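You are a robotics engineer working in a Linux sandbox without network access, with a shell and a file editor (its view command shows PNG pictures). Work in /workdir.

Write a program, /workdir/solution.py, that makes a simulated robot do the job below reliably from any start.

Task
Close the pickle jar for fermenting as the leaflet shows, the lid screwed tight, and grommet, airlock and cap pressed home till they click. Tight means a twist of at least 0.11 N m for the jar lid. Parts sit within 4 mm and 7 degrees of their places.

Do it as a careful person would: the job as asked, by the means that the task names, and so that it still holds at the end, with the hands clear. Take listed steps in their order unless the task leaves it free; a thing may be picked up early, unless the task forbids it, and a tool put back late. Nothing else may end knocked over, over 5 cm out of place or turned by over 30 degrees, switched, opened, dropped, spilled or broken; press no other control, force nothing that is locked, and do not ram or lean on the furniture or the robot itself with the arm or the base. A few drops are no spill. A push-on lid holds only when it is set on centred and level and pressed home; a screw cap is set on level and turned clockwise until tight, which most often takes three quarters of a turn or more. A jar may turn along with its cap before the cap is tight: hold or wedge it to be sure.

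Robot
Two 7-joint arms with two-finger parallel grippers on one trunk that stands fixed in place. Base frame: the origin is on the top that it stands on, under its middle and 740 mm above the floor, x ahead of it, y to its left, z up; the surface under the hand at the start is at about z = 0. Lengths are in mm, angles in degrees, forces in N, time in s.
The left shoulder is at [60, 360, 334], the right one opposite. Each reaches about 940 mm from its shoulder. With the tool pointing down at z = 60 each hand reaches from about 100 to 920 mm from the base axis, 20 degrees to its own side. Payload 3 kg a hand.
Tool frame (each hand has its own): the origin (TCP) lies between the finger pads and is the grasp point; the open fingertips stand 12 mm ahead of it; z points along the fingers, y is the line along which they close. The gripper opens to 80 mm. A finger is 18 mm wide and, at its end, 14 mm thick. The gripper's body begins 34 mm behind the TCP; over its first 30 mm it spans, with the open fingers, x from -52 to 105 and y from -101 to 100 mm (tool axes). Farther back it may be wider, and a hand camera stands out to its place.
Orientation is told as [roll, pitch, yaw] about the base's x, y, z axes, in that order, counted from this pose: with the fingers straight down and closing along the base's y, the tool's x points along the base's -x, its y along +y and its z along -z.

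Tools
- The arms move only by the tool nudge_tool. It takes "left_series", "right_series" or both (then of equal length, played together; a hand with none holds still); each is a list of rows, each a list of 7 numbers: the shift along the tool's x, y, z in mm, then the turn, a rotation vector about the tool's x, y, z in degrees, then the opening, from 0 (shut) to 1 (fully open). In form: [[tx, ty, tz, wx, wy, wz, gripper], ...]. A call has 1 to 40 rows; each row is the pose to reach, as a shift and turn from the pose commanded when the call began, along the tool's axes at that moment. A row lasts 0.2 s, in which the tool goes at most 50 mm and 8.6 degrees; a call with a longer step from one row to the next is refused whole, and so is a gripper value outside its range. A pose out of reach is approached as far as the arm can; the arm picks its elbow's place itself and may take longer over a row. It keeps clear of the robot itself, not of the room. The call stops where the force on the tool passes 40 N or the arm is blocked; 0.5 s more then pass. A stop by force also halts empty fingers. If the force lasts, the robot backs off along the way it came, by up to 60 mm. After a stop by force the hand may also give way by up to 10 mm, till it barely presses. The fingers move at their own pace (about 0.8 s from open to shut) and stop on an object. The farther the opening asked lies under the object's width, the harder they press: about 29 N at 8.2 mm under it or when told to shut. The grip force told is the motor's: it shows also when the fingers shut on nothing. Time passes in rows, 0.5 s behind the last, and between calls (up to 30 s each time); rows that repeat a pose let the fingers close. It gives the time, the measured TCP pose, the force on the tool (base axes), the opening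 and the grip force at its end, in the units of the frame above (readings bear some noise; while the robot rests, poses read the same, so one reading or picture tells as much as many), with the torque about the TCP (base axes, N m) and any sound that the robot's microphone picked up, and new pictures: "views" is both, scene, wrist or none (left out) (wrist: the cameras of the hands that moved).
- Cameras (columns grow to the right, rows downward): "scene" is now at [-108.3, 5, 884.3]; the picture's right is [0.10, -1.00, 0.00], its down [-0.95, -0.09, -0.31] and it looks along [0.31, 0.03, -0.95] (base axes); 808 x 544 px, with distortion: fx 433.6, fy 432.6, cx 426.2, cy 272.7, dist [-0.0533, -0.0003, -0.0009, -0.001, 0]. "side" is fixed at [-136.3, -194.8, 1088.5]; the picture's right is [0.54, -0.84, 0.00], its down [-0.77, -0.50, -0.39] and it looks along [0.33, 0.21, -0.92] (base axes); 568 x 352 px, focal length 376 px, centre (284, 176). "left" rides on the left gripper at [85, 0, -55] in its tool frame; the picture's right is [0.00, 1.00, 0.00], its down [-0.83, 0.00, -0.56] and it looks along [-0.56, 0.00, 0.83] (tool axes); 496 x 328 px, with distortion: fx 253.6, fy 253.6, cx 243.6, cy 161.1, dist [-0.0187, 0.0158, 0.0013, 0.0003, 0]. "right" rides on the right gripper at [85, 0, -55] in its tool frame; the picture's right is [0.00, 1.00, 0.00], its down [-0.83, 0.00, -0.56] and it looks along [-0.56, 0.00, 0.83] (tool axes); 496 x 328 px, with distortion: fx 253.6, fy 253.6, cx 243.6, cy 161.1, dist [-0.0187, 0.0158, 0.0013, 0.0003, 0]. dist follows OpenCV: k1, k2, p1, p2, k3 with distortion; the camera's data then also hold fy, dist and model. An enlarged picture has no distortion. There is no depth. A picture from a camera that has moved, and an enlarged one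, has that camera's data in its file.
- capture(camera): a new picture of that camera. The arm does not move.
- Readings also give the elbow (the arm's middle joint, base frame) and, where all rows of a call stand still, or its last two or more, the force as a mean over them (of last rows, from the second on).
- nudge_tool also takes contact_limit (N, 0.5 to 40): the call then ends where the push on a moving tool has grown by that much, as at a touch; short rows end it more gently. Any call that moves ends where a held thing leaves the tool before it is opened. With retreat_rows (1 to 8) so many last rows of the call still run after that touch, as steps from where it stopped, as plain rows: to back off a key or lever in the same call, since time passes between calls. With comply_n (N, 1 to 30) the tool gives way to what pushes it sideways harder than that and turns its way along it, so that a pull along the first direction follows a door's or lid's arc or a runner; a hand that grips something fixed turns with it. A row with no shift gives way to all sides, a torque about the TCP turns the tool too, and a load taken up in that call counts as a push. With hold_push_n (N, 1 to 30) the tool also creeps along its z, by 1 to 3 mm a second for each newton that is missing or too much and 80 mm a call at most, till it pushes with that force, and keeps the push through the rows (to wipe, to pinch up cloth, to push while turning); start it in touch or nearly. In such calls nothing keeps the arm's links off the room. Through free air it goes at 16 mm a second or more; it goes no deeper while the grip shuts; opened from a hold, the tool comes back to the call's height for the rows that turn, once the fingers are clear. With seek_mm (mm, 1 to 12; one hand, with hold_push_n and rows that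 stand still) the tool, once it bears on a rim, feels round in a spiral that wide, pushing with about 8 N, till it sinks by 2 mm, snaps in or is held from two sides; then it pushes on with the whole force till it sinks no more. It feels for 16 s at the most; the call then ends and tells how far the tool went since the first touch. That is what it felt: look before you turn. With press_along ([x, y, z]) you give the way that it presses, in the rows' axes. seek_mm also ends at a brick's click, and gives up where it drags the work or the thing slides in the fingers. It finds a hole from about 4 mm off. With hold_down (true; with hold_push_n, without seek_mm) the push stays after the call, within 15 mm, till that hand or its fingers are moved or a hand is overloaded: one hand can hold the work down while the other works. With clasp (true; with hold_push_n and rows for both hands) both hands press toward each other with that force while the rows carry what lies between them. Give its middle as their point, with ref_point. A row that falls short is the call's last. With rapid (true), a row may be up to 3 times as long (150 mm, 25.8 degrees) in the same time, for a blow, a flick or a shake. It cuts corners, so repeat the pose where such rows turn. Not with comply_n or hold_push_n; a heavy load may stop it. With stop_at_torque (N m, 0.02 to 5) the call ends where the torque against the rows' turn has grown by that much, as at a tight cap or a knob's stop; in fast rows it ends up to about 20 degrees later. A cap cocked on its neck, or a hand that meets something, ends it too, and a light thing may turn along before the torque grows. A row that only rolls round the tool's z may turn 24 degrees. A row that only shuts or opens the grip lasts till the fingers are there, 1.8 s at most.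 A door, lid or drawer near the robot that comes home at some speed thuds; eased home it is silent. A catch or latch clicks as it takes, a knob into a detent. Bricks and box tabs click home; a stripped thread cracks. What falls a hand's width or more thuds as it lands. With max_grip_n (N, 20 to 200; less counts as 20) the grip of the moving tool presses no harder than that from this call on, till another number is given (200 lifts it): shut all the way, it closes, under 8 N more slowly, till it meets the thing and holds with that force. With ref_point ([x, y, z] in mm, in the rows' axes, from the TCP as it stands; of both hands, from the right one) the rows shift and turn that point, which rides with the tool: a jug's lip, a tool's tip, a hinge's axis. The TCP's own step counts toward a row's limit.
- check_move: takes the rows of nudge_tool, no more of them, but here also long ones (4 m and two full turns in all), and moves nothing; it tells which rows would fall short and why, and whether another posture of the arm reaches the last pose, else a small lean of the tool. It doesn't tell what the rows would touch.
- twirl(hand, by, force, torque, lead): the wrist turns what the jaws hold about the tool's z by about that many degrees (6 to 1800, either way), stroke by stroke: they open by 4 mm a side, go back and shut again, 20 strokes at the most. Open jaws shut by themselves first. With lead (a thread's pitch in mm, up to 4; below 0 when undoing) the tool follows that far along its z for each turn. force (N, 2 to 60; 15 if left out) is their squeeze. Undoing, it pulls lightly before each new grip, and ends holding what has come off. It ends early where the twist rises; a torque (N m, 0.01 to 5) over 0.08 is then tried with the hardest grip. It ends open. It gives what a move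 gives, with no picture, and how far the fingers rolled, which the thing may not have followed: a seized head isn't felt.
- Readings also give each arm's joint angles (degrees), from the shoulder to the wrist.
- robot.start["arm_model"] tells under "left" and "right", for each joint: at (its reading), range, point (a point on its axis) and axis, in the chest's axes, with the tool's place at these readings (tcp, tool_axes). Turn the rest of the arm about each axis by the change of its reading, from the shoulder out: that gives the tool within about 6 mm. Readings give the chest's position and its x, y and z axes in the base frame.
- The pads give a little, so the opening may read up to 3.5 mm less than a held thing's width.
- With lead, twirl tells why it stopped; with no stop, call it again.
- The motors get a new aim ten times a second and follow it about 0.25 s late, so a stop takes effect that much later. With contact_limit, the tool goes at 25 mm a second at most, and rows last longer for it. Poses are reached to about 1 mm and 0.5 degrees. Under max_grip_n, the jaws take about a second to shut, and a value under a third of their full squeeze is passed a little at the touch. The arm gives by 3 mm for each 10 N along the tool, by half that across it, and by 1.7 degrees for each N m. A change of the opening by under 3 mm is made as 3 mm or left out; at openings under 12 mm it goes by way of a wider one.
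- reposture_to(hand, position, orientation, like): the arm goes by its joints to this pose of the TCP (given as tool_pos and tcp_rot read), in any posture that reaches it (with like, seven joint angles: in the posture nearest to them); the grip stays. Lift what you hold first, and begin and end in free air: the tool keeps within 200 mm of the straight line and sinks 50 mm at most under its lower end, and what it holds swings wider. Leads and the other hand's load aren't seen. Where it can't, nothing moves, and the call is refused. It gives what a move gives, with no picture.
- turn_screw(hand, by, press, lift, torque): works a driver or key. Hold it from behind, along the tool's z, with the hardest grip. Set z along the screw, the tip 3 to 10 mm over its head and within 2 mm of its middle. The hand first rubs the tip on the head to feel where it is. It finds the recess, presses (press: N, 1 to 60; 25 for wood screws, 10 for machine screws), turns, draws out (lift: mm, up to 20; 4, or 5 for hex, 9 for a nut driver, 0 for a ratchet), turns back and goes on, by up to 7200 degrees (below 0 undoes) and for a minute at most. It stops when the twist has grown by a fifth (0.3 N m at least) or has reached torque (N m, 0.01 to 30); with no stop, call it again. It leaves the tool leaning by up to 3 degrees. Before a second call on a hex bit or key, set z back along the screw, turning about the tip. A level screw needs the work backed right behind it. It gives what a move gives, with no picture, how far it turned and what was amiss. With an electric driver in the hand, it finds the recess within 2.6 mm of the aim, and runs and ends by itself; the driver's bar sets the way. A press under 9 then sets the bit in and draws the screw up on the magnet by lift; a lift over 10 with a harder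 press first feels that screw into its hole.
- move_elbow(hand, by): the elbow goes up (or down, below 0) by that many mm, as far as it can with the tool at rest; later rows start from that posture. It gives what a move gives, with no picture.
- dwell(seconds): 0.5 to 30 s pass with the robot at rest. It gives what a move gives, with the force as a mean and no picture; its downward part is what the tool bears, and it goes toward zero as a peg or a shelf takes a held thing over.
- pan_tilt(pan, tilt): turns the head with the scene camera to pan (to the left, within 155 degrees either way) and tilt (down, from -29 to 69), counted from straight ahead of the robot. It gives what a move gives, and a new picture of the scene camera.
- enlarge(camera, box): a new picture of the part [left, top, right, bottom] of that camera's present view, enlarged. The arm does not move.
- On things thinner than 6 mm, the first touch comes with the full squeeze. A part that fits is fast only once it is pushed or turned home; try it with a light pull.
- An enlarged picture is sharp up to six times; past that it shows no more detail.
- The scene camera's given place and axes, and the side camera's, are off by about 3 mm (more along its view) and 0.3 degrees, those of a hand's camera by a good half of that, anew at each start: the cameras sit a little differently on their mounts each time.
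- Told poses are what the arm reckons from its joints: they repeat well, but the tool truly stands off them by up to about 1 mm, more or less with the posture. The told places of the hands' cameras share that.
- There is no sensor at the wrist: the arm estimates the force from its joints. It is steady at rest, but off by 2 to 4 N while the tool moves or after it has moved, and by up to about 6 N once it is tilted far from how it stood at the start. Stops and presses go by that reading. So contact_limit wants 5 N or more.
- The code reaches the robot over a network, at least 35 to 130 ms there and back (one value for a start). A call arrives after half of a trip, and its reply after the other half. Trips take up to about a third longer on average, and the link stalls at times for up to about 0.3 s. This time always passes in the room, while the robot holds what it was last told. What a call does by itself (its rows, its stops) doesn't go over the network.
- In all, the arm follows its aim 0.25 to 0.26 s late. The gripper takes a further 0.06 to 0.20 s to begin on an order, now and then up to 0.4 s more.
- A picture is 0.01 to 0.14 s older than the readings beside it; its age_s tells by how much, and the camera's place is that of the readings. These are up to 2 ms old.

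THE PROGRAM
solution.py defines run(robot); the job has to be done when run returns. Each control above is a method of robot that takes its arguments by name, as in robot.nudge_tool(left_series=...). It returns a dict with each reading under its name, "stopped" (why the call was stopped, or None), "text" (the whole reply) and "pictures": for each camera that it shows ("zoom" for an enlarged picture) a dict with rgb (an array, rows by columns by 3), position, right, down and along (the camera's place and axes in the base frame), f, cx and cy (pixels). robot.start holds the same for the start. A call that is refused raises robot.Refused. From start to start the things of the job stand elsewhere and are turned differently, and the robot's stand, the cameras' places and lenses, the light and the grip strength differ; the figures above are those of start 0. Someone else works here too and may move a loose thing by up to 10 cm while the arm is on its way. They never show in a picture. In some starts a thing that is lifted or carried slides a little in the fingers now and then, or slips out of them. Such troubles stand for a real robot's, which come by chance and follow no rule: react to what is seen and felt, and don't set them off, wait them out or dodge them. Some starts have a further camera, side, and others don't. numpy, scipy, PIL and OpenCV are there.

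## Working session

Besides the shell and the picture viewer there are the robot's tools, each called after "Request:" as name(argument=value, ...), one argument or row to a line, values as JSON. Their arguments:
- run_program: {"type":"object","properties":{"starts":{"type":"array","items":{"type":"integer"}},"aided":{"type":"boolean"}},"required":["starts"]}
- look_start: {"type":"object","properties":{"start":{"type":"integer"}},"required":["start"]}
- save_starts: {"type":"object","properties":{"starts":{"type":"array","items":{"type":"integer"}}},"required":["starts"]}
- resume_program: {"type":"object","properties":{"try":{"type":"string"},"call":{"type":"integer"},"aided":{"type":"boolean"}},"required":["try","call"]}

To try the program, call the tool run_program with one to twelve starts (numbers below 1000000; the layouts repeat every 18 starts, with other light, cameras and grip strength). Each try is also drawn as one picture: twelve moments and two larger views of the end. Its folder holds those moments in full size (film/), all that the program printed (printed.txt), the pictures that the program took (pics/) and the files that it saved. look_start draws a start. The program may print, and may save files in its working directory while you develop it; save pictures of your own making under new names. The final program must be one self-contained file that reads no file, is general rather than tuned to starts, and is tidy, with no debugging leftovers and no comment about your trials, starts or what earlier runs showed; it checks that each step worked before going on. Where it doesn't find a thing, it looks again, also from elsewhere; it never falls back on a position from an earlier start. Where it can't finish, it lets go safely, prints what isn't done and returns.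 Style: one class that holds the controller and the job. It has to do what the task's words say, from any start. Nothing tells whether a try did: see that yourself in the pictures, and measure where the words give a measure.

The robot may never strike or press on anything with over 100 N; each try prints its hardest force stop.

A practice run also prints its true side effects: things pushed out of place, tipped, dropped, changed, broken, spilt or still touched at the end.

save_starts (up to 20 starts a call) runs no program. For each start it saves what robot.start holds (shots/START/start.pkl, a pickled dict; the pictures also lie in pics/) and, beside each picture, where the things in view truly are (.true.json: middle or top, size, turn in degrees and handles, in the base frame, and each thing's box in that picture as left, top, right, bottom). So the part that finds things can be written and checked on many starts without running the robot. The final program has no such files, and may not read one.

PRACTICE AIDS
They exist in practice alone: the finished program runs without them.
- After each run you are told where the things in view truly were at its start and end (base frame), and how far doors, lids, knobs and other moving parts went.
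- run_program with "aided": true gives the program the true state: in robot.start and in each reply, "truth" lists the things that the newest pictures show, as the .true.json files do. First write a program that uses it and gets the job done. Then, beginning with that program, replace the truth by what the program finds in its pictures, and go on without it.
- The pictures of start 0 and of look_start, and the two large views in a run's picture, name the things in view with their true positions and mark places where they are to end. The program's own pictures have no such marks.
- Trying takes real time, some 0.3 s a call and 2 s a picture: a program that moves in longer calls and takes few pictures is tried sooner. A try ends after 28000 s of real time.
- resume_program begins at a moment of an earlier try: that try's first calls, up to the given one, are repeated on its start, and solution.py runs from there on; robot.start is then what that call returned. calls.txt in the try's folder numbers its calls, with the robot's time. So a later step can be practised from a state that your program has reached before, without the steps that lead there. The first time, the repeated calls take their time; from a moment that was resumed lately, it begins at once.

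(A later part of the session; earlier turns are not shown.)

```bash
cd /workdir && cat src/h_job.py
```

```text
    # ------------------------------------------------------------------ taking and setting down

    def jar_hands(self, name):
        """The hands that can put this part on the jar from straight above."""
        part = PARTS[name]
        place, way_out = self.seat(name) + part.grasp * UP, (self.stack_top() + 55 - part.seat) * UP
        options = [(place, self.rotation(0, 0, yaw), 0, way_out) for yaw in range(-180, 180, 15)]
        return [hand for hand in HANDS if self.plan([hand], options, part.opening, ["jar"] + self.stack)]

    @staticmethod
    def angle(one, another):
        return np.degrees(np.arccos(np.clip(one @ another, -1, 1)))

    def grasps(self, name, place, axis, tilts, offsets, step):
        """Poses of the tool from which a part can be gripped; those that point at its top cost least."""
        standing, options = self.angle(axis, UP) < 1, []
        for tilt in tilts:
            overhang = 12 * np.cos(np.radians(tilt)) + 9 * np.sin(np.radians(abs(tilt)))
            point = place + (PARTS[name].grasp - 12 + overhang) * UP
            if not standing:
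                bulk, point = place + np.outer(TUMBLERS[name], axis)
                point[2] = max(point[2], self.floor(bulk) + 2 + overhang)
            for yaw in np.degrees(np.arctan2(axis[1], axis[0])) + np.arange(-180, 180, step):
                axes = self.rotation(0, tilt, yaw)
                ahead, cost = self.unit(axes[:, 2] * [1, 1, 0]), self.angle(-axes[:, 2], axis) * (0.1 if standing else 3)
                if abs(axes[:, 1] @ axis) < 0.02:
                    options += [(point - offset * ahead, axes, cost + offset, 35 * (UP - axes[:, 2])) for offset in offsets]
        return options

    def beside(self, name):
        """The things that the hand has to come close to when it takes this part."""
        apart = np.linalg.norm((self.things[name][0] - self.things.get("block", [np.inf])[0])[:2])
        return (name, "block") if apart < self.extent("block")[0] + self.extent(name)[0] else (name,)

    def reach_for(self, name):
        """Brings a hand above a part, as upright as there is room for, and gives its plan."""
        handy, standing = self.jar_hands(name), self.angle(self.things[name][1], UP) < 1
        choices = list(product((5, 0), GRASP_TIERS if standing else FALLEN_TIERS, (True, False)))
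        if name == "airlock":
            # It cannot be stood on the table for the other hand to take.
            choices.sort(key=lambda choice: not choice[2])
        for least_room, tier, direct in choices:
            plans = self.plan([hand for hand in HANDS if (hand in handy) == direct],
                              self.grasps(name, *self.things[name], *tier), PARTS[name].opening,
                              self.beside(name), (name, *self.things[name]))
            plan = self.approach([plan for plan in plans if plan["room"] > least_room])
            if plan:
                return plan
        raise RuntimeError(f"no hand can reach the {name}")

    def hover_over(self, name):
        """Brings the open fingers just above a part that two looks show at rest; gives the hand and where to grip."""
        for _ in range(5):
            plan, expected = self.reach_for(name), self.things[name][0]
            hand, axes = plan["hand"], plan["axes"]
            self.grip(hand, PARTS[name].opening)
            if self.glance(hand):
                continue
            self.descend(hand, plan["hover"], axes)
            if self.glance(hand):
                continue
            found, quality = self.pinpoint(hand, name, 20)
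            place = plan["place"] + found - expected
            if quality > FITS:
                self.note(name, found)
                if (self.hand_gap(place[None], axes[None], PARTS[name].opening, self.beside(name))[0] <= 0
                        or not self.reachable(hand, [place + LIFT * UP, place], axes)):
                    continue
                self.descend(hand, place + LIFT * UP, axes, within=0.8)
                again, quality = self.pinpoint(hand, name, 5)
                if quality > FITS and np.linalg.norm(again - found) < 4:
                    return hand, place + (again - found) / 2, axes
                self.move(hand, plan["hover"], axes)
            if not self.glance(hand) and quality <= FITS:
                break
        raise RuntimeError(f"the {name} does not stand where it was seen")

    def pick_up(self, name):
        """Grips a part and lifts it a little; if it slides in the fingers, it is put back."""
        hand, place, axes = self.hover_over(name)
        stopped = self.glide(hand, place, axes, pace=5, contact_limit=8)
        if self.pose(hand)[0][2] > place[2] + 3:
            raise self.blocked(hand, stopped)
        self.stray = name if name in TUMBLERS else None
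        self.grip(hand, 0, PARTS[name].squeeze)
        foot, axis = self.things.pop(name)
        tool, axes = self.pose(hand)
        self.held = (hand, name, (foot - tool) @ axes * [1, 0, 1], self.unit(axis @ axes * [1, 0, 1]))
        self.check_held()
        self.move(hand, tool + LIFT * UP, axes, pace=8)
        self.measure_held()
        if self.held_part()[1][2] < foot[2] + LIFT - 8:
            self.lower(foot[2] - 1)
            self.let_go(hand)
            self.things[name] = (foot, axis)
            raise RuntimeError(f"the {name} slides in the {hand} hand")

    def upright(self, axes, lean=0.0):
        """The tool's axes, turned as little as will set the held part upright, or leaning by so many degrees."""
        axis = axes @ self.held[3]
        goal = np.cos(np.radians(lean)) * UP + np.sin(np.radians(lean)) * self.unit((axis - 0.05 * axes[:, 0]) * [1, 1, 0])
        return Rotation.align_vectors([goal], [axis])[0].as_matrix() @ axes

    def carry_to(self, foot, lift, ignore=(), wrist_spare=0.0, lean=0.0):
        """Carries the held part till its foot is so far above this place; tells whether it got there."""
        hand, name, offset, _ = self.held
        turns = [self.upright(self.rotation(0, 0, yaw), lean) for yaw in range(-180, 180, 15)]
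        options = [(foot - axes @ offset, axes, 0, lift * UP) for axes in turns]
        request = ([hand], options, PARTS[name].opening, ignore, (name, foot, UP))
        plan = self.approach(self.plan(*request, wrist_spare) or self.plan(*request))
        if plan and not self.glance(hand):
            self.descend(hand, plan["hover"], plan["axes"])
            return True
        return False

    def bring_foot(self, foot, within, lean=0.0):
        """Sets the held part upright with its foot at this place."""
        hand, name, offset, _ = self.held
        axes = self.upright(self.pose(hand)[1], lean)
        if not self.way_clear(hand, [foot - axes @ offset], axes):
            raise RuntimeError(f"the {hand} arm has no room to set the {name} upright")
        self.move(hand, foot - axes @ offset, axes, pace=5, within=within, contact_limit=8)

    def lower(self, height, force=6.0):
        """Lowers the held part till its foot is at this height or it touches, and gives the height that it is at."""
        hand = self.held[0]
        place, axes = self.pose(hand)
        self.glide(hand, place + (height - self.held_part()[1][2]) * UP, axes, pace=2, contact_limit=force)
        self.check_held()
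        return self.held_part()[1][2]

    def push(self, hand):
        """How hard the hand presses downward."""
        return self.reading[hand + "_force"][2]

    def let_go(self, hand, clear=LIFT):
        """Takes the load off what the hand holds, opens the fingers a little and lifts them clear."""
        place, axes = self.pose(hand)
        if self.push(hand) > 7:
            self.glide(hand, place + ARM_GIVE * (self.push(hand) - 4) * UP, axes, pace=3)
        self.grip(hand, self.reading[hand + "_width"] + PARTS[self.held[1]].release)
        self.held = None
        self.move(hand, place + clear * UP, axes, pace=12)

    def free_spots(self, name):
        """A few roomy places on the bare table, if possible where a hand that reaches the jar could take the part."""
        ground = self.ground(TABLE_MIDDLE, TABLE_SPANS, 20)
        wood = np.max([self.layer(view, "wood", ground, 0)[..., 2] for view in self.views], axis=0)
        spots = ground[self.average(wood, np.ones((7, 7))) > 0.85]
        room = np.minimum(self.fixed_gap(spots[:, None] + 20 * UP, np.array([90.0]), ()), RAILINGS[1] - 140 - spots[:, 0])
        far = np.linalg.norm(spots - self.things["jar"][0], axis=1) + np.abs(spots[:, 1])
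        spots = spots[np.argsort(far - 4 * np.minimum(room, 80) + 1e4 * (room < -20))][:min(60, (room >= -20).sum()):4]
        handy, found = self.jar_hands(name) or HANDS, []
        for spot in spots:
            plans = len(found) < 5 and self.plan(handy, self.grasps(name, spot, UP, *GRASP_TIERS[0]), PARTS[name].opening)
            found += [spot] if plans and plans[0]["room"] > 12 else []
        return found or list(spots[:5])

    def set_down(self):
        """Puts the held part on a free spot: standing if the hand can manage that, else on its side or as it is held."""
        hand, name, _, axis = self.held
        spots, leans = self.free_spots(name), STANDING_LEANS * (name != "airlock")
        for lean in leans + (*LYING_LEANS, self.angle(axis, -UP)) * (name in TUMBLERS):
            rest = -self.surface(name, 0 * UP, Rotation.from_euler("y", lean, degrees=True).apply(UP))[:, 2].min()
            for spot in spots:
                if self.carry_to(spot + (rest + 2) * UP, 65, lean=lean):
                    self.measure_held(strict=False)
                    self.bring_foot(spot + (rest + 18) * UP, 2, lean)
                    self.lower(rest - 1.5)
                    foot, axis = self.held_part()[1:]
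                    self.things[name] = (foot * [1, 1, 0], UP) if lean in leans else (foot, axis)
                    self.let_go(hand, 45)
                    return
        raise RuntimeError(f"there is no free spot for the {name}")

    def held_squarely(self):
        """Whether the held part can go onto the jar as it is gripped."""
        hand, name, offset, axis = self.held
        centred = np.linalg.norm(np.cross(offset, axis)) < (4 if PARTS[name].slant < 10 else 12)
        return centred and self.angle(axis, -UP) < PARTS[name].slant and hand in self.jar_hands(name)

    def fetch(self, name):
        """Takes a part, and sets it down to take it anew till it can go onto the jar as it is held; gives the hand."""
        for _ in range(4):
            if not self.held:
                self.pick_up(name)
            if self.held_squarely():
                return self.held[0]
            self.set_down()
            place, axis = self.things[name]
            if name in TUMBLERS and not self.locate(name, place + TUMBLERS[name][0] * axis):
                raise RuntimeError(f"the {name} has not stayed where it was put down")
        raise RuntimeError(f"the {name} cannot be taken the right way up")

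    # ------------------------------------------------------------------ mounting

    def stack_top(self):
        return max(self.things[name][0][2] + self.extent(name)[1] for name in ["jar"] + self.stack)

    def seat(self, name):
        return np.r_[self.things[PARTS[name].base][0][:2], PARTS[name].seat]

    def sight(self, hand, name, span):
        """Measures anew where a thing of the jar's stack stands."""
        place, quality = self.pinpoint(hand, name, span)
        if quality < FITS:
            raise RuntimeError(f"the {name} does not stand where it was seen")
        self.note(name, place)

    def line_up(self):
        """Carries the held part to the jar and lines it up, by sight, just above what it goes onto."""
        hand, name = self.held[:2]
        top = self.stack_top()
        # The camera of a slanting hand sees the jar only from lower down.
        hover = top + (55 if self.angle(self.held[3], -UP) < 30 else 28)
        for _ in range(3):
            if self.carry_to(self.seat(name), hover - PARTS[name].seat, ["jar"] + self.stack, 85 * (name == "lid")):
                break
        else:
            raise RuntimeError(f"the {name} cannot be brought to the jar")
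        self.measure_held()
        self.sight(hand, self.vessel(), 30)
        # From a camera that is tilted up, the held part hides all but the lid.
        base = self.vessel() if self.pose(hand)[1][2, 0] > 0.2 else PARTS[name].base
        for height, within in ((top + 30, 2), (top + 14, 1)):
            self.bring_foot(np.r_[self.seat(name)[:2], height], within)
            self.sight(hand, base, 9 if base == "press" else 4)
        self.measure_held()

    def bear(self, hand, anchor, depth):
        """Presses so much deeper and steers the tool back over the anchor, as the arm gives sideways under load."""
        place, axes = self.pose(hand)
        self.glide(hand, np.r_[anchor[:2], place[2] - depth], axes)

    def press_home(self, hand):
        """Presses down step by step till it clicks or the full push has been held for a moment, and eases off."""
        anchor, rest = self.pose(hand)[0], self.push(hand)
        for _ in range(24):
            if self.clicked or self.push(hand) > FULL_PUSH - 2:
                break
            if self.push(hand) < rest + 4:
                anchor = self.pose(hand)[0]
            self.bear(hand, anchor, np.clip(ARM_GIVE * (FULL_PUSH - self.push(hand)), 1, 1.8))
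        if not self.clicked:
            self.call("dwell", seconds=1.0)
        for _ in range(10):
            if self.push(hand) > max(rest, 0) + 5:
                self.bear(hand, anchor, -1.8)

    def roll_range(self, hand):
        """How far the tool can roll anticlockwise and clockwise where it is."""
        place, axes = self.pose(hand)
        other = self.joints(self.other(hand))
        reach = []
        for sense in (-1, 1):
            joints, angle = self.joints(hand)[None], 0
            while angle < STROKE:
                turned = axes @ Rotation.from_euler("z", sense * (angle + 10), degrees=True).as_matrix()
                joints, reached = self.follow(hand, joints, place[None], turned[None], 3)
                if not reached[0] or self.clearance(hand, joints, other, ["jar"] + self.stack)[0] < 6:
                    break
                angle += 10
            reach.append(angle)
        return reach

    def twist(self, hand, angle, effort):
        """Turns the gripped lid clockwise while pressing on it; gives how far it turned and whether it resisted."""
        axes = self.pose(hand)[1]
        rolls = np.r_[np.zeros(5), np.linspace(0, angle, int(np.ceil(abs(angle) / 4.3)) + 1)[1:]]
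        stopped = self.play(hand, np.outer(rolls, np.eye(6)[5]), comply_n=SIDE_PUSH,
                            hold_push_n=effort * STROKE_PUSH, stop_at_torque=effort * TIGHT_TORQUE)
        return Rotation.from_matrix(axes.T @ self.pose(hand)[1]).as_rotvec(degrees=True)[2], bool(stopped)

    def grip_boss(self, hand, name, axes, above):
        """Grips the weight or the lid on the jar by its boss, with the tool rolled so and that much higher than usual."""
        place = self.things[name][0]
        tool = np.r_[place[:2], max(place[2], PARTS[name].seat) + PARTS[name].grasp + above]
        self.move(hand, tool + 12 * UP, axes, within=0.8)
        self.glide(hand, tool, axes, pace=5, contact_limit=8)
        self.grip(hand, 0)
        self.held = (hand, name, (place - self.pose(hand)[0]) @ axes * [0, 0, 1], -UP)
        self.check_held()

    def centre_weight(self, hand):
        """Slides the weight, and the press with it, to the middle of the jar if it is not there."""
        hover, axes = self.pose(hand)
        for _ in range(3):
            self.sight(hand, "jar", 4)
            self.things["weight"] = (self.pinpoint(hand, "weight", 9)[0], UP)
            miss = (self.things["jar"][0] - self.things["weight"][0]) * [1, 1, 0]
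            if np.linalg.norm(miss) < OFF_CENTRE:
                return
            self.grip(hand, PARTS["weight"].width + PARTS["weight"].release)
            self.grip_boss(hand, "weight", axes, 6)
            self.move(hand, self.pose(hand)[0] + miss, axes, pace=1, within=0.6, contact_limit=8)
            self.let_go(hand)
            self.move(hand, hover, axes)
        raise RuntimeError("the weight does not lie in the middle of the jar")

    def screw_lid(self, hand):
        """Screws the lid on stroke by stroke, pressing so that the jar stays, till it is down and resists twice."""
        home = self.pose(hand)[1]
        back, ahead = self.roll_range(hand)
        ahead = min(ahead, max(STROKE / 2, STROKE - back))
        back = min(back, STROKE - ahead)
        start = home @ Rotation.from_euler("z", -back, degrees=True).as_matrix()
        angle, resisted, tight = ahead, False, False
        for _ in range(1 + int(1300 / max(back + ahead, 60))):
            if not self.held:
                self.move(hand, self.pose(hand)[0], home if tight else start)
                self.note("lid", self.pinpoint(hand, "lid", 5, rise=4)[0])
                if tight and self.things["lid"][0][2] < PARTS["lid"].seat + 2.5:
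                    return
                self.grip_boss(hand, "lid", start, 1.5)
                angle = back + ahead
            turned, stopped = self.twist(hand, angle, 1.3 if resisted else 1)
            tight, resisted = resisted and stopped and turned < 20, stopped
            self.things["lid"] = (np.r_[self.seat("lid")[:2], self.held_part()[1][2]], UP)
            self.let_go(hand)
        raise RuntimeError("the lid does not get tight")

    def insert(self, name):
        """Lines the held part up and lowers it into its place, feeling round if it lands on the rim."""
        hand, part = self.held[0], PARTS[name]
        self.line_up()
        self.clicked, axes = False, self.pose(hand)[1]
        lowest = part.seat + LID_THREAD * (name == "lid")
        if name == "bell":
            fingertips = self.pose(hand)[0][2] - np.abs(axes[2]) @ [11, 0, 12]
            lowest = self.stack_top() + 4 + self.held_part()[1][2] - fingertips
        across = np.array([np.cross(axes[:, 1], UP), axes[:, 1] * [1, 1, 0]])
        for shift in FEELING:
            self.bring_foot(np.r_[self.seat(name)[:2], self.stack_top() + 3] + shift @ across, 0.5)
            short = self.lower(lowest - 2) - lowest
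            if short < part.leeway:
                return
            self.bring_foot(self.held_part()[1] + 5 * UP, 2)
        raise RuntimeError(f"the {name} stops {short:.0f} mm above its place")

    def over_stack(self, name):
        """Brings a free hand straight above a part on the jar and gives that hand."""
        top = self.stack_top()
        place = np.r_[self.seat(name)[:2], min(top, TUG_HEIGHTS["airlock"])]
        options = [(place, self.rotation(0, 0, yaw), 0, (top + 55 - place[2]) * UP) for yaw in range(-180, 180, 30)]
        plan = self.approach(self.plan(HANDS, options, ignore=["jar"] + self.stack, wrist_spare=85 * (name == "lid")))
        if not plan:
            raise RuntimeError(f"no hand can reach the {name} on the jar")
        self.grip(plan["hand"], PARTS[name].opening)
        self.descend(plan["hand"], plan["hover"], plan["axes"])
        self.sight(plan["hand"], self.vessel(), 20)
        return plan["hand"]

    def tamp(self, name):
        """Presses a push fit home from above with the fingertips; gives the hand."""
        hand, leeway = self.over_stack(name), PARTS[name].leeway
        hover, axes = self.pose(hand)
        self.inspect(hand, name, leeway + 2)
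        place = self.seat(name) + (self.extent(name)[1] + 12) * UP
        self.grip(hand, 14 * (name == "airlock"))
        self.move(hand, place + (leeway + 5) * UP, axes, pace=8, within=0.8, contact_limit=8)
        self.clicked = False
        self.glide(hand, place - 4 * UP, axes, pace=2, contact_limit=6)
        self.press_home(hand)
        self.move(hand, hover, axes, pace=12)
        self.grip(hand, PARTS[name].opening)
        return hand

    def tug(self, name):
        """Tells whether a part holds under a light pull; a loose airlock is pressed home again in the same grip."""
        hand, doubts = self.over_stack(name), self.doubts
        hover, axes = self.pose(hand)
        self.move(hand, np.r_[self.seat(name)[:2], self.stack_top() + 22], axes, within=0.8)
        self.sight(hand, self.stack[-1], 4)
        self.move(hand, np.r_[self.seat(name)[:2], TUG_HEIGHTS[name]], axes, pace=5, within=0.6, contact_limit=8)
        self.grip(hand, 0, PARTS[name].squeeze)
        place = self.pose(hand)[0]
        self.bear(hand, place, -1)
        stays = self.pose(hand)[0][2] < place[2] + 0.5 and self.doubts == doubts
        self.bear(hand, place, 1)
        if name == "airlock" and not stays:
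            self.clicked = False
            self.press_home(hand)
        self.grip(hand, PARTS["cap"].opening)
        self.move(hand, hover, axes, pace=12)
        return stays and self.doubts == doubts

    def secure(self, name):
        """Presses home whatever has come loose, till this part holds and with it all the push fits below it."""
        for _ in range(4):
            if self.tug(name):
                self.clicked, self.doubts = True, 0
                return
            if name == "cap" and self.tug("airlock"):
                self.tamp(name)
        raise RuntimeError(f"the {name} does not hold")

    def inspect(self, hand, name, within=6.0):
        """Makes sure, in a close-up, that a part sits in its place."""
        self.things[name] = (self.seat(name), UP)
        place, quality = self.pinpoint(hand, name, 5, rise=within + 1, trust=TRUST)
        if quality < FITS or abs(place[2] - PARTS[name].seat) > within:
            raise RuntimeError(f"the {name} does not sit in its place")

    def put_on(self, name):
        """Takes a part and puts it in its place on the jar; of the lid it keeps hold. Gives the hand."""
        hand = self.fetch(name)
        self.insert(name)
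        # Grommet and cap are pressed only once they are let go: snapping home in the grip, they would jerk the jar.
        if name == "airlock":
            self.press_home(hand)
        self.things[name] = (self.seat(name), UP)
        self.stack.append(name)
        if name != "lid":
            self.let_go(hand, 50)
        return hand

    def mount(self, name):
        """Puts a part on the jar unless it is there already, makes it fast and checks that."""
        hand = self.over_stack(name) if name in self.stack else self.put_on(name)
        if name == "lid":
            self.screw_lid(hand)
        if name in PUSH_FITS and not self.clicked:
            hand = self.tamp(name)
        self.inspect(hand, name)
        if name == "weight":
            self.centre_weight(hand)
        if name in PUSH_FITS and not self.clicked:
            if name == "grommet" and self.attempt < 2:
                raise RuntimeError("the grommet has not clicked home")
            self.doubts += 1
        if name in TUG_HEIGHTS and self.doubts:
            self.secure(name)

    def back_away(self):
        """Takes both hands up to travel height, with a held part unless it is on the jar."""
        if self.held:
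            with suppress(RuntimeError):
                self.check_held()
        if self.held and self.held[1] in self.stack:
            self.let_go(self.held[0])
        for hand in HANDS:
            if not (self.held and self.held[0] == hand) and self.opening[hand] == 0:
                self.grip(hand, self.reading[hand + "_width"] + 20)
            self.rise(hand)

    def recover(self, name):
        """Backs away after a mishap and looks where things are now."""
        self.back_away()
        if self.held and self.attempt > 2:
            self.set_down()
        if name in TUMBLERS and self.attempt > 1:
            self.stray = name
        self.survey([self.vessel()] + [name] * (name in self.loose()))
        if name == self.stray and not self.held:
            if self.find_stray(name):
                self.stack = self.done.copy()
            elif name not in self.stack:
                raise RuntimeError(f"the {name} was not found again")

    def persevere(self, name):
        """Mounts a part, in several attempts if need be."""
        for attempt in range(ATTEMPTS):
            self.attempt = attempt
            try:
                if attempt:
                    self.recover(name)
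                return self.mount(name)
            except (RuntimeError, self.robot.Refused):
                if attempt == ATTEMPTS - 1:
                    raise

    def retire(self):
        """Sets down what is still held and takes the hands clear."""
        for _ in range(3):
            with suppress(RuntimeError, self.robot.Refused):
                self.back_away()
                if not self.held:
                    return
                self.set_down()

    def run(self):
        """Does the job, or as much of it as it can, and tells what is left."""
        try:
            for hand in HANDS:
                self.calibrate(hand, self.robot.start["pictures"][hand])
            self.survey(SLICES)
            for name in PARTS:
                self.persevere(name)
                self.done.append(name)
            print("The jar is closed: " + ", ".join(self.done) + " are in their places.")
        except (RuntimeError, self.robot.Refused) as trouble:
            print(f"Stopped, because {trouble}. Not done: " + ", ".join(name for name in PARTS if name not in self.done))
        self.retire()
```

```bash
cd /workdir && cat src/g_survey.py src/g2_fallen.py
```

```text
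    # ------------------------------------------------------------------ finding things

    def view(self, picture, wood=None):
        """Adds to a picture the depth at which the robot shows in it and its colours relative to the table's wood."""
        balls = [self.mast] + [np.c_[self.bulk(hand, self.joints(hand))[0], self.balls[:, 3]] for hand in HANDS]
        for hand in HANDS:
            place, axes = self.pose(hand)
            fingers = self.finger_balls(self.reading[hand + "_width"])
            balls.append(np.c_[place + fingers[:, :3] @ axes.T, fingers[:, 3] + 4])
        balls = np.vstack(balls)
        pixels, depths = self.project(picture, balls[:, :3])
        slant = np.linalg.norm(balls[:, :3] - picture["position"], axis=1) / np.maximum(depths, 1)
        cover = np.full(picture["rgb"].shape[:2], UNCOVERED, np.float32)
        for i in np.argsort(-depths):
            if depths[i] > 1.5 * balls[i, 3] + 40 and slant[i] < 1.8:
                radius = (balls[i, 3] + 2) * picture["f"] / depths[i] * np.sqrt(slant[i])
                cv2.circle(cover, tuple(pixels[i].astype(int).tolist()), int(radius) + 1, float(depths[i]), -1)
        red, green, blue = np.moveaxis(np.log(picture["rgb"].astype(np.float32) + 6), -1, 0)
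        view = dict(picture, cover=cover, colour=np.dstack([red - green, blue - green, green]))
        if wood is None:
            table = self.ground(TABLE_MIDDLE, (280, 520), 15)
            colours = self.sample(view["colour"], self.project(view, table)[0])
            woody = self.in_sight(view, table) & (np.abs(colours[..., :2] - WOOD) < WOOD_SPREAD).all(axis=-1)
            if woody.sum() < 60:
                return None
            wood = np.median(colours[woody], axis=0)
        return dict(view, colour=view["colour"] - wood, wood=wood)

    def in_sight(self, view, points):
        """Which points lie in the picture and are not hidden by the robot."""
        pixels, depths = self.project(view, points)
        return (depths > 50) & (self.sample(view["cover"], pixels) > depths)

    def cover(self, view, points):
        """Marks the part of a view that a convex thing with these points on it takes up."""
        pixels, depths = self.project(view, points)
        near = depths > 0.55 * np.linalg.norm(points - view["position"], axis=1)
        if near.sum() > 2:
            cv2.fillConvexPoly(view["cover"], cv2.convexHull(pixels[near].astype(np.int32)), 0)

    def cover_thing(self, view, name, place, axis):
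        self.cover(view, self.surface(name, place, axis, 3))

    def cover_leaflet(self, view):
        if self.leaflet is not None:
            x, y, heading = self.leaflet
            along, across = self.lattice((1, 1), 0.0625).T
            faces = np.c_[along / 2, across / 2, 1 - np.abs(across)] * LEAFLET
            self.cover(view, Rotation.from_euler("z", heading, degrees=True).apply(faces) + [x, y, 0])

    @staticmethod
    def likeness(colours, name):
        """How surely, from 0 to 1, each colour is that of the named thing rather than of wood or anything else."""
        own, wood = (np.exp(-0.5 * (((colours - mean) / spread) ** 2).sum(-1))
                     for mean, spread in (COLOURS[name], COLOURS["wood"]))
        return (own / (own + (name != "wood") * wood + 0.05)).astype(np.float32)

    def layer(self, view, name, ground, height):
        """On a level grid at this height: where the view sees, and where it sees the thing's colour and wood."""
        points = ground + height * UP
        seen = self.in_sight(view, points).astype(np.float32)
        colours = self.sample(view["colour"], self.project(view, points)[0])
        own = np.max([self.likeness(colours, part) for part in [name] + self.stack * (name == "jar")], axis=0)
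        return np.dstack([seen, seen * own, seen * self.likeness(colours, "wood")])

    @staticmethod
    def ground(middle, spans, step):
        """A grid of points on the table."""
        x, y = (centre + np.arange(-span, span + 1, step) for centre, span in zip(middle, spans))
        return np.dstack(np.meshgrid(x, y, [0.0], indexing="ij")).reshape(len(x), len(y), 3)

    @staticmethod
    def average(image, mask):
        return cv2.filter2D(image, -1, (mask / mask.sum()).astype(np.float32), borderType=cv2.BORDER_CONSTANT)

    def search(self, views, name, middle=TABLE_MIDDLE, spans=TABLE_SPANS, heights=()):
        """Where the views best show a patch of a thing's colour and size with wood round it, and how well."""
        radius, heights = SLICES[name][0], heights or SLICES[name][1]
        step = 2.5 if radius < 20 else 4.0
        ground = self.ground(middle, spans, step) + PARTS["lid"].seat * (name == self.vessel() == "lid") * UP
        distance = np.linalg.norm(self.ground((0, 0), [step * ((radius + 18) // step)] * 2, step), axis=-1)
        total, weight = 0, 0.25
        for view in views:
            layers = np.array([self.layer(view, name, ground, height) for height in heights])
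            layers = np.dstack([layers[..., :2].min(axis=0), layers[..., 0].min(axis=0) * layers[..., 2].max(axis=0)])
            inside = self.average(layers, distance < radius - 1)
            ring = self.average(layers, (distance > radius + 4) & (distance < radius + 16))
            sight = inside[..., 0] ** 2 * np.clip(ring[..., 0], 0, 1) ** 0.5
            inside, ring = (part / (part[..., :1] + 0.01) for part in (inside, ring))
            total = total + sight * (inside[..., 1] - ring[..., 1]) * (0.25 + 0.75 * ring[..., 2])
            weight = weight + sight
        score = total / weight
        best = np.unravel_index(score.argmax(), score.shape)
        return ground[best] + FOOT_HEIGHTS.get(name, 0) * UP, score[best]

    def search_leaflet(self, views):
        """The place and heading near the jar at which the views best show the folded leaflet with wood round it."""
        jar = self.search(views, "jar")[0]
        ground, local = self.ground(jar[:2], [LEAFLET_RANGE + 240] * 2, 10), self.ground((0, 0), (270, 270), 10)
        shares = np.array([0.02, 0.3, 0.6, 0.85])
        layers = np.array([[self.layer(view, "leaflet", ground, share * LEAFLET[2]) for view in views] for share in shares])
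        paper = (layers @ [1, 1, -3]).sum(axis=1) / (layers[..., 0].sum(axis=1) + 0.5)
        wood, near = layers[0, ..., 2].max(axis=0), np.linalg.norm(ground - jar, axis=-1) < LEAFLET_RANGE
        found = []
        for heading in range(0, 180, 4):
            along, across = np.moveaxis(np.abs(Rotation.from_euler("z", -heading, degrees=True).apply(
                local.reshape(-1, 3)).reshape(local.shape)[..., :2]) - np.divide(LEAFLET[:2], 2), -1, 0)
            score = np.mean([self.average(level, np.maximum(along, across + share * LEAFLET[1] / 2) < 0)
                             for share, level in zip(shares, paper)], axis=0)
            score = score * self.average(wood, np.abs(np.maximum(along, across) - 20) < 15) * near
            best = np.unravel_index(score.argmax(), score.shape)
            found.append((score[best], *ground[best][:2], heading))
        return max(found)[1:]

    def picture(self, camera):
        picture = self.call("capture", camera=camera)["pictures"][camera]
        return self.mounted(camera, picture) if camera in HANDS else picture

    def look(self, cameras):
        """New views of these cameras, as far as they show the table, with a held part covered."""
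        views = [view for view in map(self.view, map(self.picture, cameras)) if view is not None]
        for view in views if self.held else ():
            self.cover_thing(view, *self.held_part())
        return views

    def covered(self, views, names):
        """Copies of the views with the leaflet and these things covered."""
        views = [dict(view, cover=view["cover"].copy()) for view in views]
        for view in views:
            self.cover_leaflet(view)
            for name in self.things.keys() & names:
                self.cover_thing(view, name, *self.things[name])
        return views

    def fixed_cameras(self):
        return [camera for camera in self.robot.start["pictures"] if camera not in HANDS]

    def look_from(self, spot):
        """Points a hand's camera straight down from a spot high above the table and gives its view."""
        hands = [self.held[0]] if self.held else HANDS
        turns = [(self.rotation(0, CAMERA_PITCH, yaw), abs(yaw) / 20) for yaw in (0, -15, 15, -60, 60, 180)]
        offset = self.mounts[hands[0]]["position"]
        plan = self.approach(self.plan(hands, [(spot - axes @ offset, axes, cost, 0 * UP) for axes, cost in turns]))
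        return self.look([plan["hand"]]) if plan else []

    def survey(self, wanted):
        """Looks over the table, from further places if need be, till the wanted things are found."""
        first = self.leaflet is None
        self.views = self.look_from(np.array(LOOKOUTS[0], float))
        for count, spot in enumerate(LOOKOUTS[1:]):
            self.views += self.look_from(np.array(spot, float)) + self.look(self.fixed_cameras())
            if first:
                self.leaflet = self.search_leaflet(self.views)
            found = self.find_things(1 - 0.1 * count)
            missing = [name for name in wanted if name not in found]
            if not missing and count >= self.attempt - 1:
                return
        raise RuntimeError("this was not found: " + ", ".join(missing))

    def vessel(self):
        """The thing by which the jar is best seen from above."""
        return "lid" if "lid" in self.stack else "jar"

    def loose(self):
        """The jar and the parts that stand about, the largest first."""
        taken = ["jar", *self.stack, self.stray, self.held and self.held[1]]
        return [self.vessel()] + [name for name in SLICES if name not in taken]

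    def spot(self, views, name, others, strictness, *area):
        """Where the views show a thing clearly enough once the others are covered, or None."""
        stack = ["jar"] + self.stack if name != self.vessel() else []
        place, score = self.search(self.covered(views, others + stack), name, *area)
        return place if score > strictness * (JAR_SIGHTED if name == self.vessel() else SIGHTED) else None

    def find_things(self, strictness):
        """Searches the survey's views for the jar and the loose parts and gives those that show."""
        found = []
        for name in self.loose():
            area = ()
            if name == "airlock" and "grommet" in found:
                area = self.things["grommet"][0][:2], (75, 75)
            elif name == self.vessel() and self.stack:
                area = self.things[name][0][:2], (125, 125)
            place = self.spot(self.views, name, found, strictness * (0.75 if area else 1), *area)
            if place is not None:
                self.note(name, place)
                found.append(name)
        if {"grommet", "airlock"} <= set(found):
            self.things["block"] = ((self.things["grommet"][0] + self.things["airlock"][0]) / 2 * [1, 1, 0], UP)
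        return found

    def note(self, name, place):
        """Notes where a thing stands, and with it those that it stands together with."""
        stack = ["jar"] + self.stack
        company = stack if name in stack and name != "press" else ["block"] * (name == "airlock" != self.stray)
        was, axis = self.things.get(name, (place, UP))
        for other in self.things.keys() & company:
            self.things[other] = (self.things[other][0] + (place - was) * [1, 1, 0], UP)
        self.things[name] = (place, axis)

    def glance(self, hand):
        """Looks whether the things in a hand's view are still in their places, and tells if one has been moved."""
        views, moved = self.look([hand]), False
        for name in self.loose() if views else ():
            was, others = self.things[name][0], [other for other in self.loose() if other != name]
            place = self.spot(views, name, others, 1.25, was[:2], (125, 125))
            top = was + (SLICES[name][1][-1] - FOOT_HEIGHTS.get(name, 0)) * UP
            if (place is not None and np.linalg.norm((place - was)[:2]) > (28 if name == self.vessel() else 20)
                    and self.in_sight(self.covered(views, others)[0], top)):
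                self.note(name, place)
                moved = True
        return moved

    def zoom(self, hand, points, radius):
        """An enlarged picture, from a hand's camera, of all that lies within this radius of the points."""
        camera = self.mounted(hand, self.robot.start["pictures"][hand])
        size = np.array(camera["rgb"].shape[1::-1])
        pixels, depths = self.project(camera, np.array(points))
        reach = (radius * camera["f"] / np.maximum(depths, 30))[:, None] * 1.1
        box = np.clip([(pixels - reach).min(axis=0), (pixels + reach).max(axis=0)], 0, size).astype(int)
        if (box[1] - box[0]).min() < 12:
            raise RuntimeError(f"what the {hand} camera should see is out of its view")
        return self.mounted(hand, self.call("enlarge", camera=hand, box=box.ravel().tolist())["pictures"]["zoom"])

    def close_up(self, hand, name, place, axis, margin):
        """An enlarged picture of a thing, or of the top of a tall one."""
        radius, height = self.extent(name)
        return self.zoom(hand, place + np.outer([max(height - 90, 0), height], axis), radius + margin)

    def pinpoint(self, hand, name, span, rise=0.0, trust=0.0):
        """Measures a standing thing's place in a close-up and gives it, with how well the outline fits."""
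        place, axis = self.things[name]
        others = [self.held_part()] if self.held else []
        # Of a bell in the airlock the top still shows, through the cup's mouth.
        others += [(other, self.things[other][0] - 8 * (name == "bell") * UP, UP) for other in self.stack if other != name]
        freedoms, spans = (np.r_[SLIDE, RAISE], (span, span, rise)) if rise else (SLIDE, (span, span))
        picture = self.close_up(hand, name, place, axis, span + 3)
        place, _, quality = self.fit(picture, name, place, axis, freedoms, spans, others, trust)
        return place, quality

    def held_part(self):
        """The name, place and axis of the part in the hand."""
        hand, name, offset, axis = self.held
        place, axes = self.pose(hand)
        return name, place + axes @ offset, axes @ axis

    def check_held(self):
        hand, name = self.held[:2]
        if abs(self.reading[hand + "_width"] - PARTS[name].width) > 7:
            self.held = None
            raise RuntimeError(f"the {name} is not in the {hand} hand")

    def measure_held(self, strict=True):
        """Measures in a close-up how the held part sits between the fingers."""
        self.check_held()
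        hand = self.held[0]
        name, place, axis = self.held_part()
        tool, axes = self.pose(hand)
        picture = self.close_up(hand, name, place, axis, 10)
        swing = axes[:, 1] / max(self.extent(name)[0], self.extent(name)[1] / 2)
        freedoms, spans = [np.r_[axes[:, 0], 0, 0, 0], np.r_[axes[:, 2], 0, 0, 0], np.r_[0, 0, 0, swing]], (7, 7, 5)
        if self.angle(self.unit(picture["position"] - tool), axis) < 32:
            # Seen from its end, it does not show how it leans.
            freedoms, spans = freedoms[:2], spans[:2]
        if name == "grommet":
            # Squeezed flat between black pads, it shows too little for more than how far it has slid down.
            picture["right"] = picture["right"] * min((self.reading[hand + "_width"] + 2) / (2 * self.extent(name)[0]), 1)
            freedoms, spans = RAISE, (4,)
        for scope in (1, 1.8):
            foot, lean, quality = self.fit(picture, name, place, axis, freedoms, scope * np.array(spans), trust=TRUST)
            if quality > (GLASS_FITS if name == "airlock" else FITS) or name == "grommet":
                self.held = (hand, name, (foot - tool) @ axes, lean @ axes)
                return
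        if strict:
            raise RuntimeError(f"the {name} does not sit in the {hand} hand as it should")

    # ------------------------------------------------------------------ finding a fallen part

    @staticmethod
    def floor(point):
        """The height of what a fallen part rests on if its bulk is at this point: the block or the table."""
        return BLOCK_HEIGHT * (point[2] > BLOCK_HEIGHT + 1)

    def look_round(self, name, spot):
        """Slanting close-ups of a spot from all sides that a hand can get to."""
        views, mount = [], self.mounts["right"]
        for side in range(0, 360, 90):
            turns = [(self.rotation(0, tilt, side + yaw), abs(tilt + 18) + abs(yaw) / 3)
                     for tilt in (-18, -5, 15) for yaw in range(-30, 31, 15)]
            options = [(spot - axes @ (mount["position"] + distance * mount["along"]), axes, cost + distance / 4, 0 * UP)
                       for axes, cost in turns for distance in (190, 330)]
            plan = self.approach(self.plan(HANDS, options, FULL_OPENING))
            if plan:
                hand = plan["hand"]
                self.grip(hand, FULL_OPENING)
                self.descend(hand, plan["place"], plan["axes"])
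                views += [self.view(self.zoom(hand, [spot], 45 + TUMBLERS[name][0]), view["wood"])
                          for view in self.look([hand])]
        return views

    def densest(self, views, name, near):
        """The middle of the largest lump near a spot that has a part's colour in all the views that see it."""
        points = near + self.lattice((50, 50, 50), 2.5)
        seen, own = np.moveaxis([self.layer(view, name, points[None], 0)[0, :, :2] for view in views], -1, 0)
        lump = (seen.sum(axis=0) >= 2) & (own >= 0.5 * seen).all(axis=0) & (points[:, 2] > 0)
        return points[gaussian_filter(lump.reshape(41, 41, 41) * 1.0, self.extent(name)[0] / 4).argmax()]

    def stencil(self, view, name, centre):
        """A small square of a close-up round this centre: where it sees, and where it shows the part's colour."""
        middle, depth = self.project(view, centre)
        gain = 56 * depth / view["f"] / (np.hypot(self.extent(name)[0], TUMBLERS[name][0]) + 8)
        pixels = middle + (np.dstack(np.mgrid[-64:64, -64:64][::-1]) + PIXEL_MIDDLE) / gain
        seen = np.float32(self.sample(view["cover"], pixels) > 0.9 * UNCOVERED)
        own = seen * np.clip(2.5 * self.likeness(self.sample(view["colour"], pixels), name) - 0.5, 0, 1)
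        patches = cv2.connectedComponents(np.uint8(own > 0))[1]
        own *= np.isin(patches, patches[52:76, 52:76])
        # Shade and gloss leave holes in the patch.
        own = np.maximum(own, seen * binary_fill_holes(binary_closing(own > 0.3, iterations=2)))
        cx, cy = ([view["cx"], view["cy"]] - middle) * gain + 64
        return dict(view, f=view["f"] * gain, fy=view["f"] * gain, cx=cx, cy=cy, seen=seen, own=own)

    def overlap(self, stencils, name, centre, axis, floor):
        """How well, from 0 to 1, a part's silhouette covers the patches of its colour in the stencils."""
        bodies = self.surface(name, centre - TUMBLERS[name][0] * axis, axis).reshape(len(SHAPES[name][0]), -1, 3)
        bodies[..., 2] = np.maximum(bodies[..., 2], floor - 1)
        shared, joined = 0, 1
        for stencil in stencils:
            mask = np.zeros_like(stencil["seen"])
            for pixels in self.project(stencil, bodies)[0]:
                cv2.fillConvexPoly(mask, cv2.convexHull(np.int32(16 * (pixels - PIXEL_MIDDLE))), 1, shift=4)
            shared += (mask * stencil["own"]).sum()
            joined += np.maximum(mask * stencil["seen"], stencil["own"]).sum()
        return shared / joined

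    def fit_silhouette(self, views, name, centre):
        """The centre and axis at which a part best covers its colour in the views, and how well it does."""
        stencils, fits = [self.stencil(view, name, centre) for view in views], []
        floor = self.floor(centre) * (name in FOOT_HEIGHTS)
        guesses = Rotation.random(200, 0).apply(UP)
        for guess in sorted(guesses, key=lambda axis: -self.overlap(stencils, name, centre, axis, floor)):
            if len(fits) < 16 and all(guess @ fit[3] < 0.8 for fit in fits):
                swings = np.linalg.svd(guess[None])[2][1:] / 15

                def pose(values):
                    return centre + values[:3], self.unit(guess + values[3:] @ swings)

                best = minimize(lambda values: -self.overlap(stencils, name, *pose(values), floor), np.zeros(5),
                                method="Nelder-Mead",
                                options=dict(initial_simplex=3 * np.eye(6)[:, 1:], xatol=0.15, fatol=1e-3))
                fits.append((*pose(best.x), -best.fun, guess))
        return max(fits, key=lambda fit: fit[2])[:3]

    def end_light(self, views, name, centre, outward):
        """How much brighter than its side one end of a hollow part looks; its mouth looks darker."""
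        radius, height = self.extent(name)
        across = np.linalg.svd(outward[None])[2][1:]
        disc = centre + height / 2 * outward + self.lattice((0.7, 0.7), 0.1) @ across * (radius - 3)
        lights = []
        for view in views:
            toward = self.unit(view["position"] - centre)
            if toward @ outward > 0.3 and self.in_sight(view, disc).all():
                around = Rotation.from_rotvec(np.outer(np.linspace(-0.9, 0.9, 15), outward))
                side = centre + radius * around.apply(self.unit(across @ toward) @ across)
                end_red, side_red = (self.sample(view["colour"], self.project(view, points)[0]) @ [1, 0, 1]
                                     for points in (disc, side))
                lights.append(np.percentile(end_red, 25) - np.median(side_red))
        return np.mean(lights) if lights else MOUTH_SHADE * (1 + 2.5 * np.hypot(*outward[:2]))

    def locate(self, name, near):
        """Looks from all sides whether a light part lies near a spot, and if so notes how it lies."""
        views = self.covered(self.look_round(name, near), self.things.keys() - {name, "block"})
        if len(views) < 2:
            return False
        centre, axis, quality = self.fit_silhouette(views, name, self.densest(views, name, near))
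        if abs(axis[2]) > np.cos(np.radians(22)):
            axis = np.sign(axis[2]) * UP
        if name in HOLLOW:
            axis = max((axis, -axis), key=lambda head: self.end_light(views, name, centre, head))
        place = centre - TUMBLERS[name][0] * axis
        if not self.floor(centre):
            place[2] -= np.clip(self.surface(name, place, axis)[:, 2].min() - 0.5, -3, 3)
            place[2] *= axis[2] < 1
        found = quality > OVERLAPS[self.attempt > 2]
        if found:
            self.things[name] = (place, axis)
        return found

    def find_stray(self, name):
        """Tries the likeliest spots of the survey for a light part that may have fallen, and tells if it is there."""
        views = self.covered(self.views, self.things.keys() - {name, "block"} | set(self.stack))
        taken = self.lattice((100, 70, 30), 10) + [-30, 0, 30]
        for _ in range(3):
            for view in views:
                self.cover(view, taken)
            finds = [(*self.search(views, name, heights=[height]), height) for height in (12, 24, 36, 66)]
            place, score, height = max(finds, key=lambda find: find[1])
            if score > SIGHTED / 3 and self.locate(name, np.r_[place[:2], height]):
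                return True
            taken = self.lattice((30, 30, 10), 10) + np.r_[place[:2], height]
        return False
```

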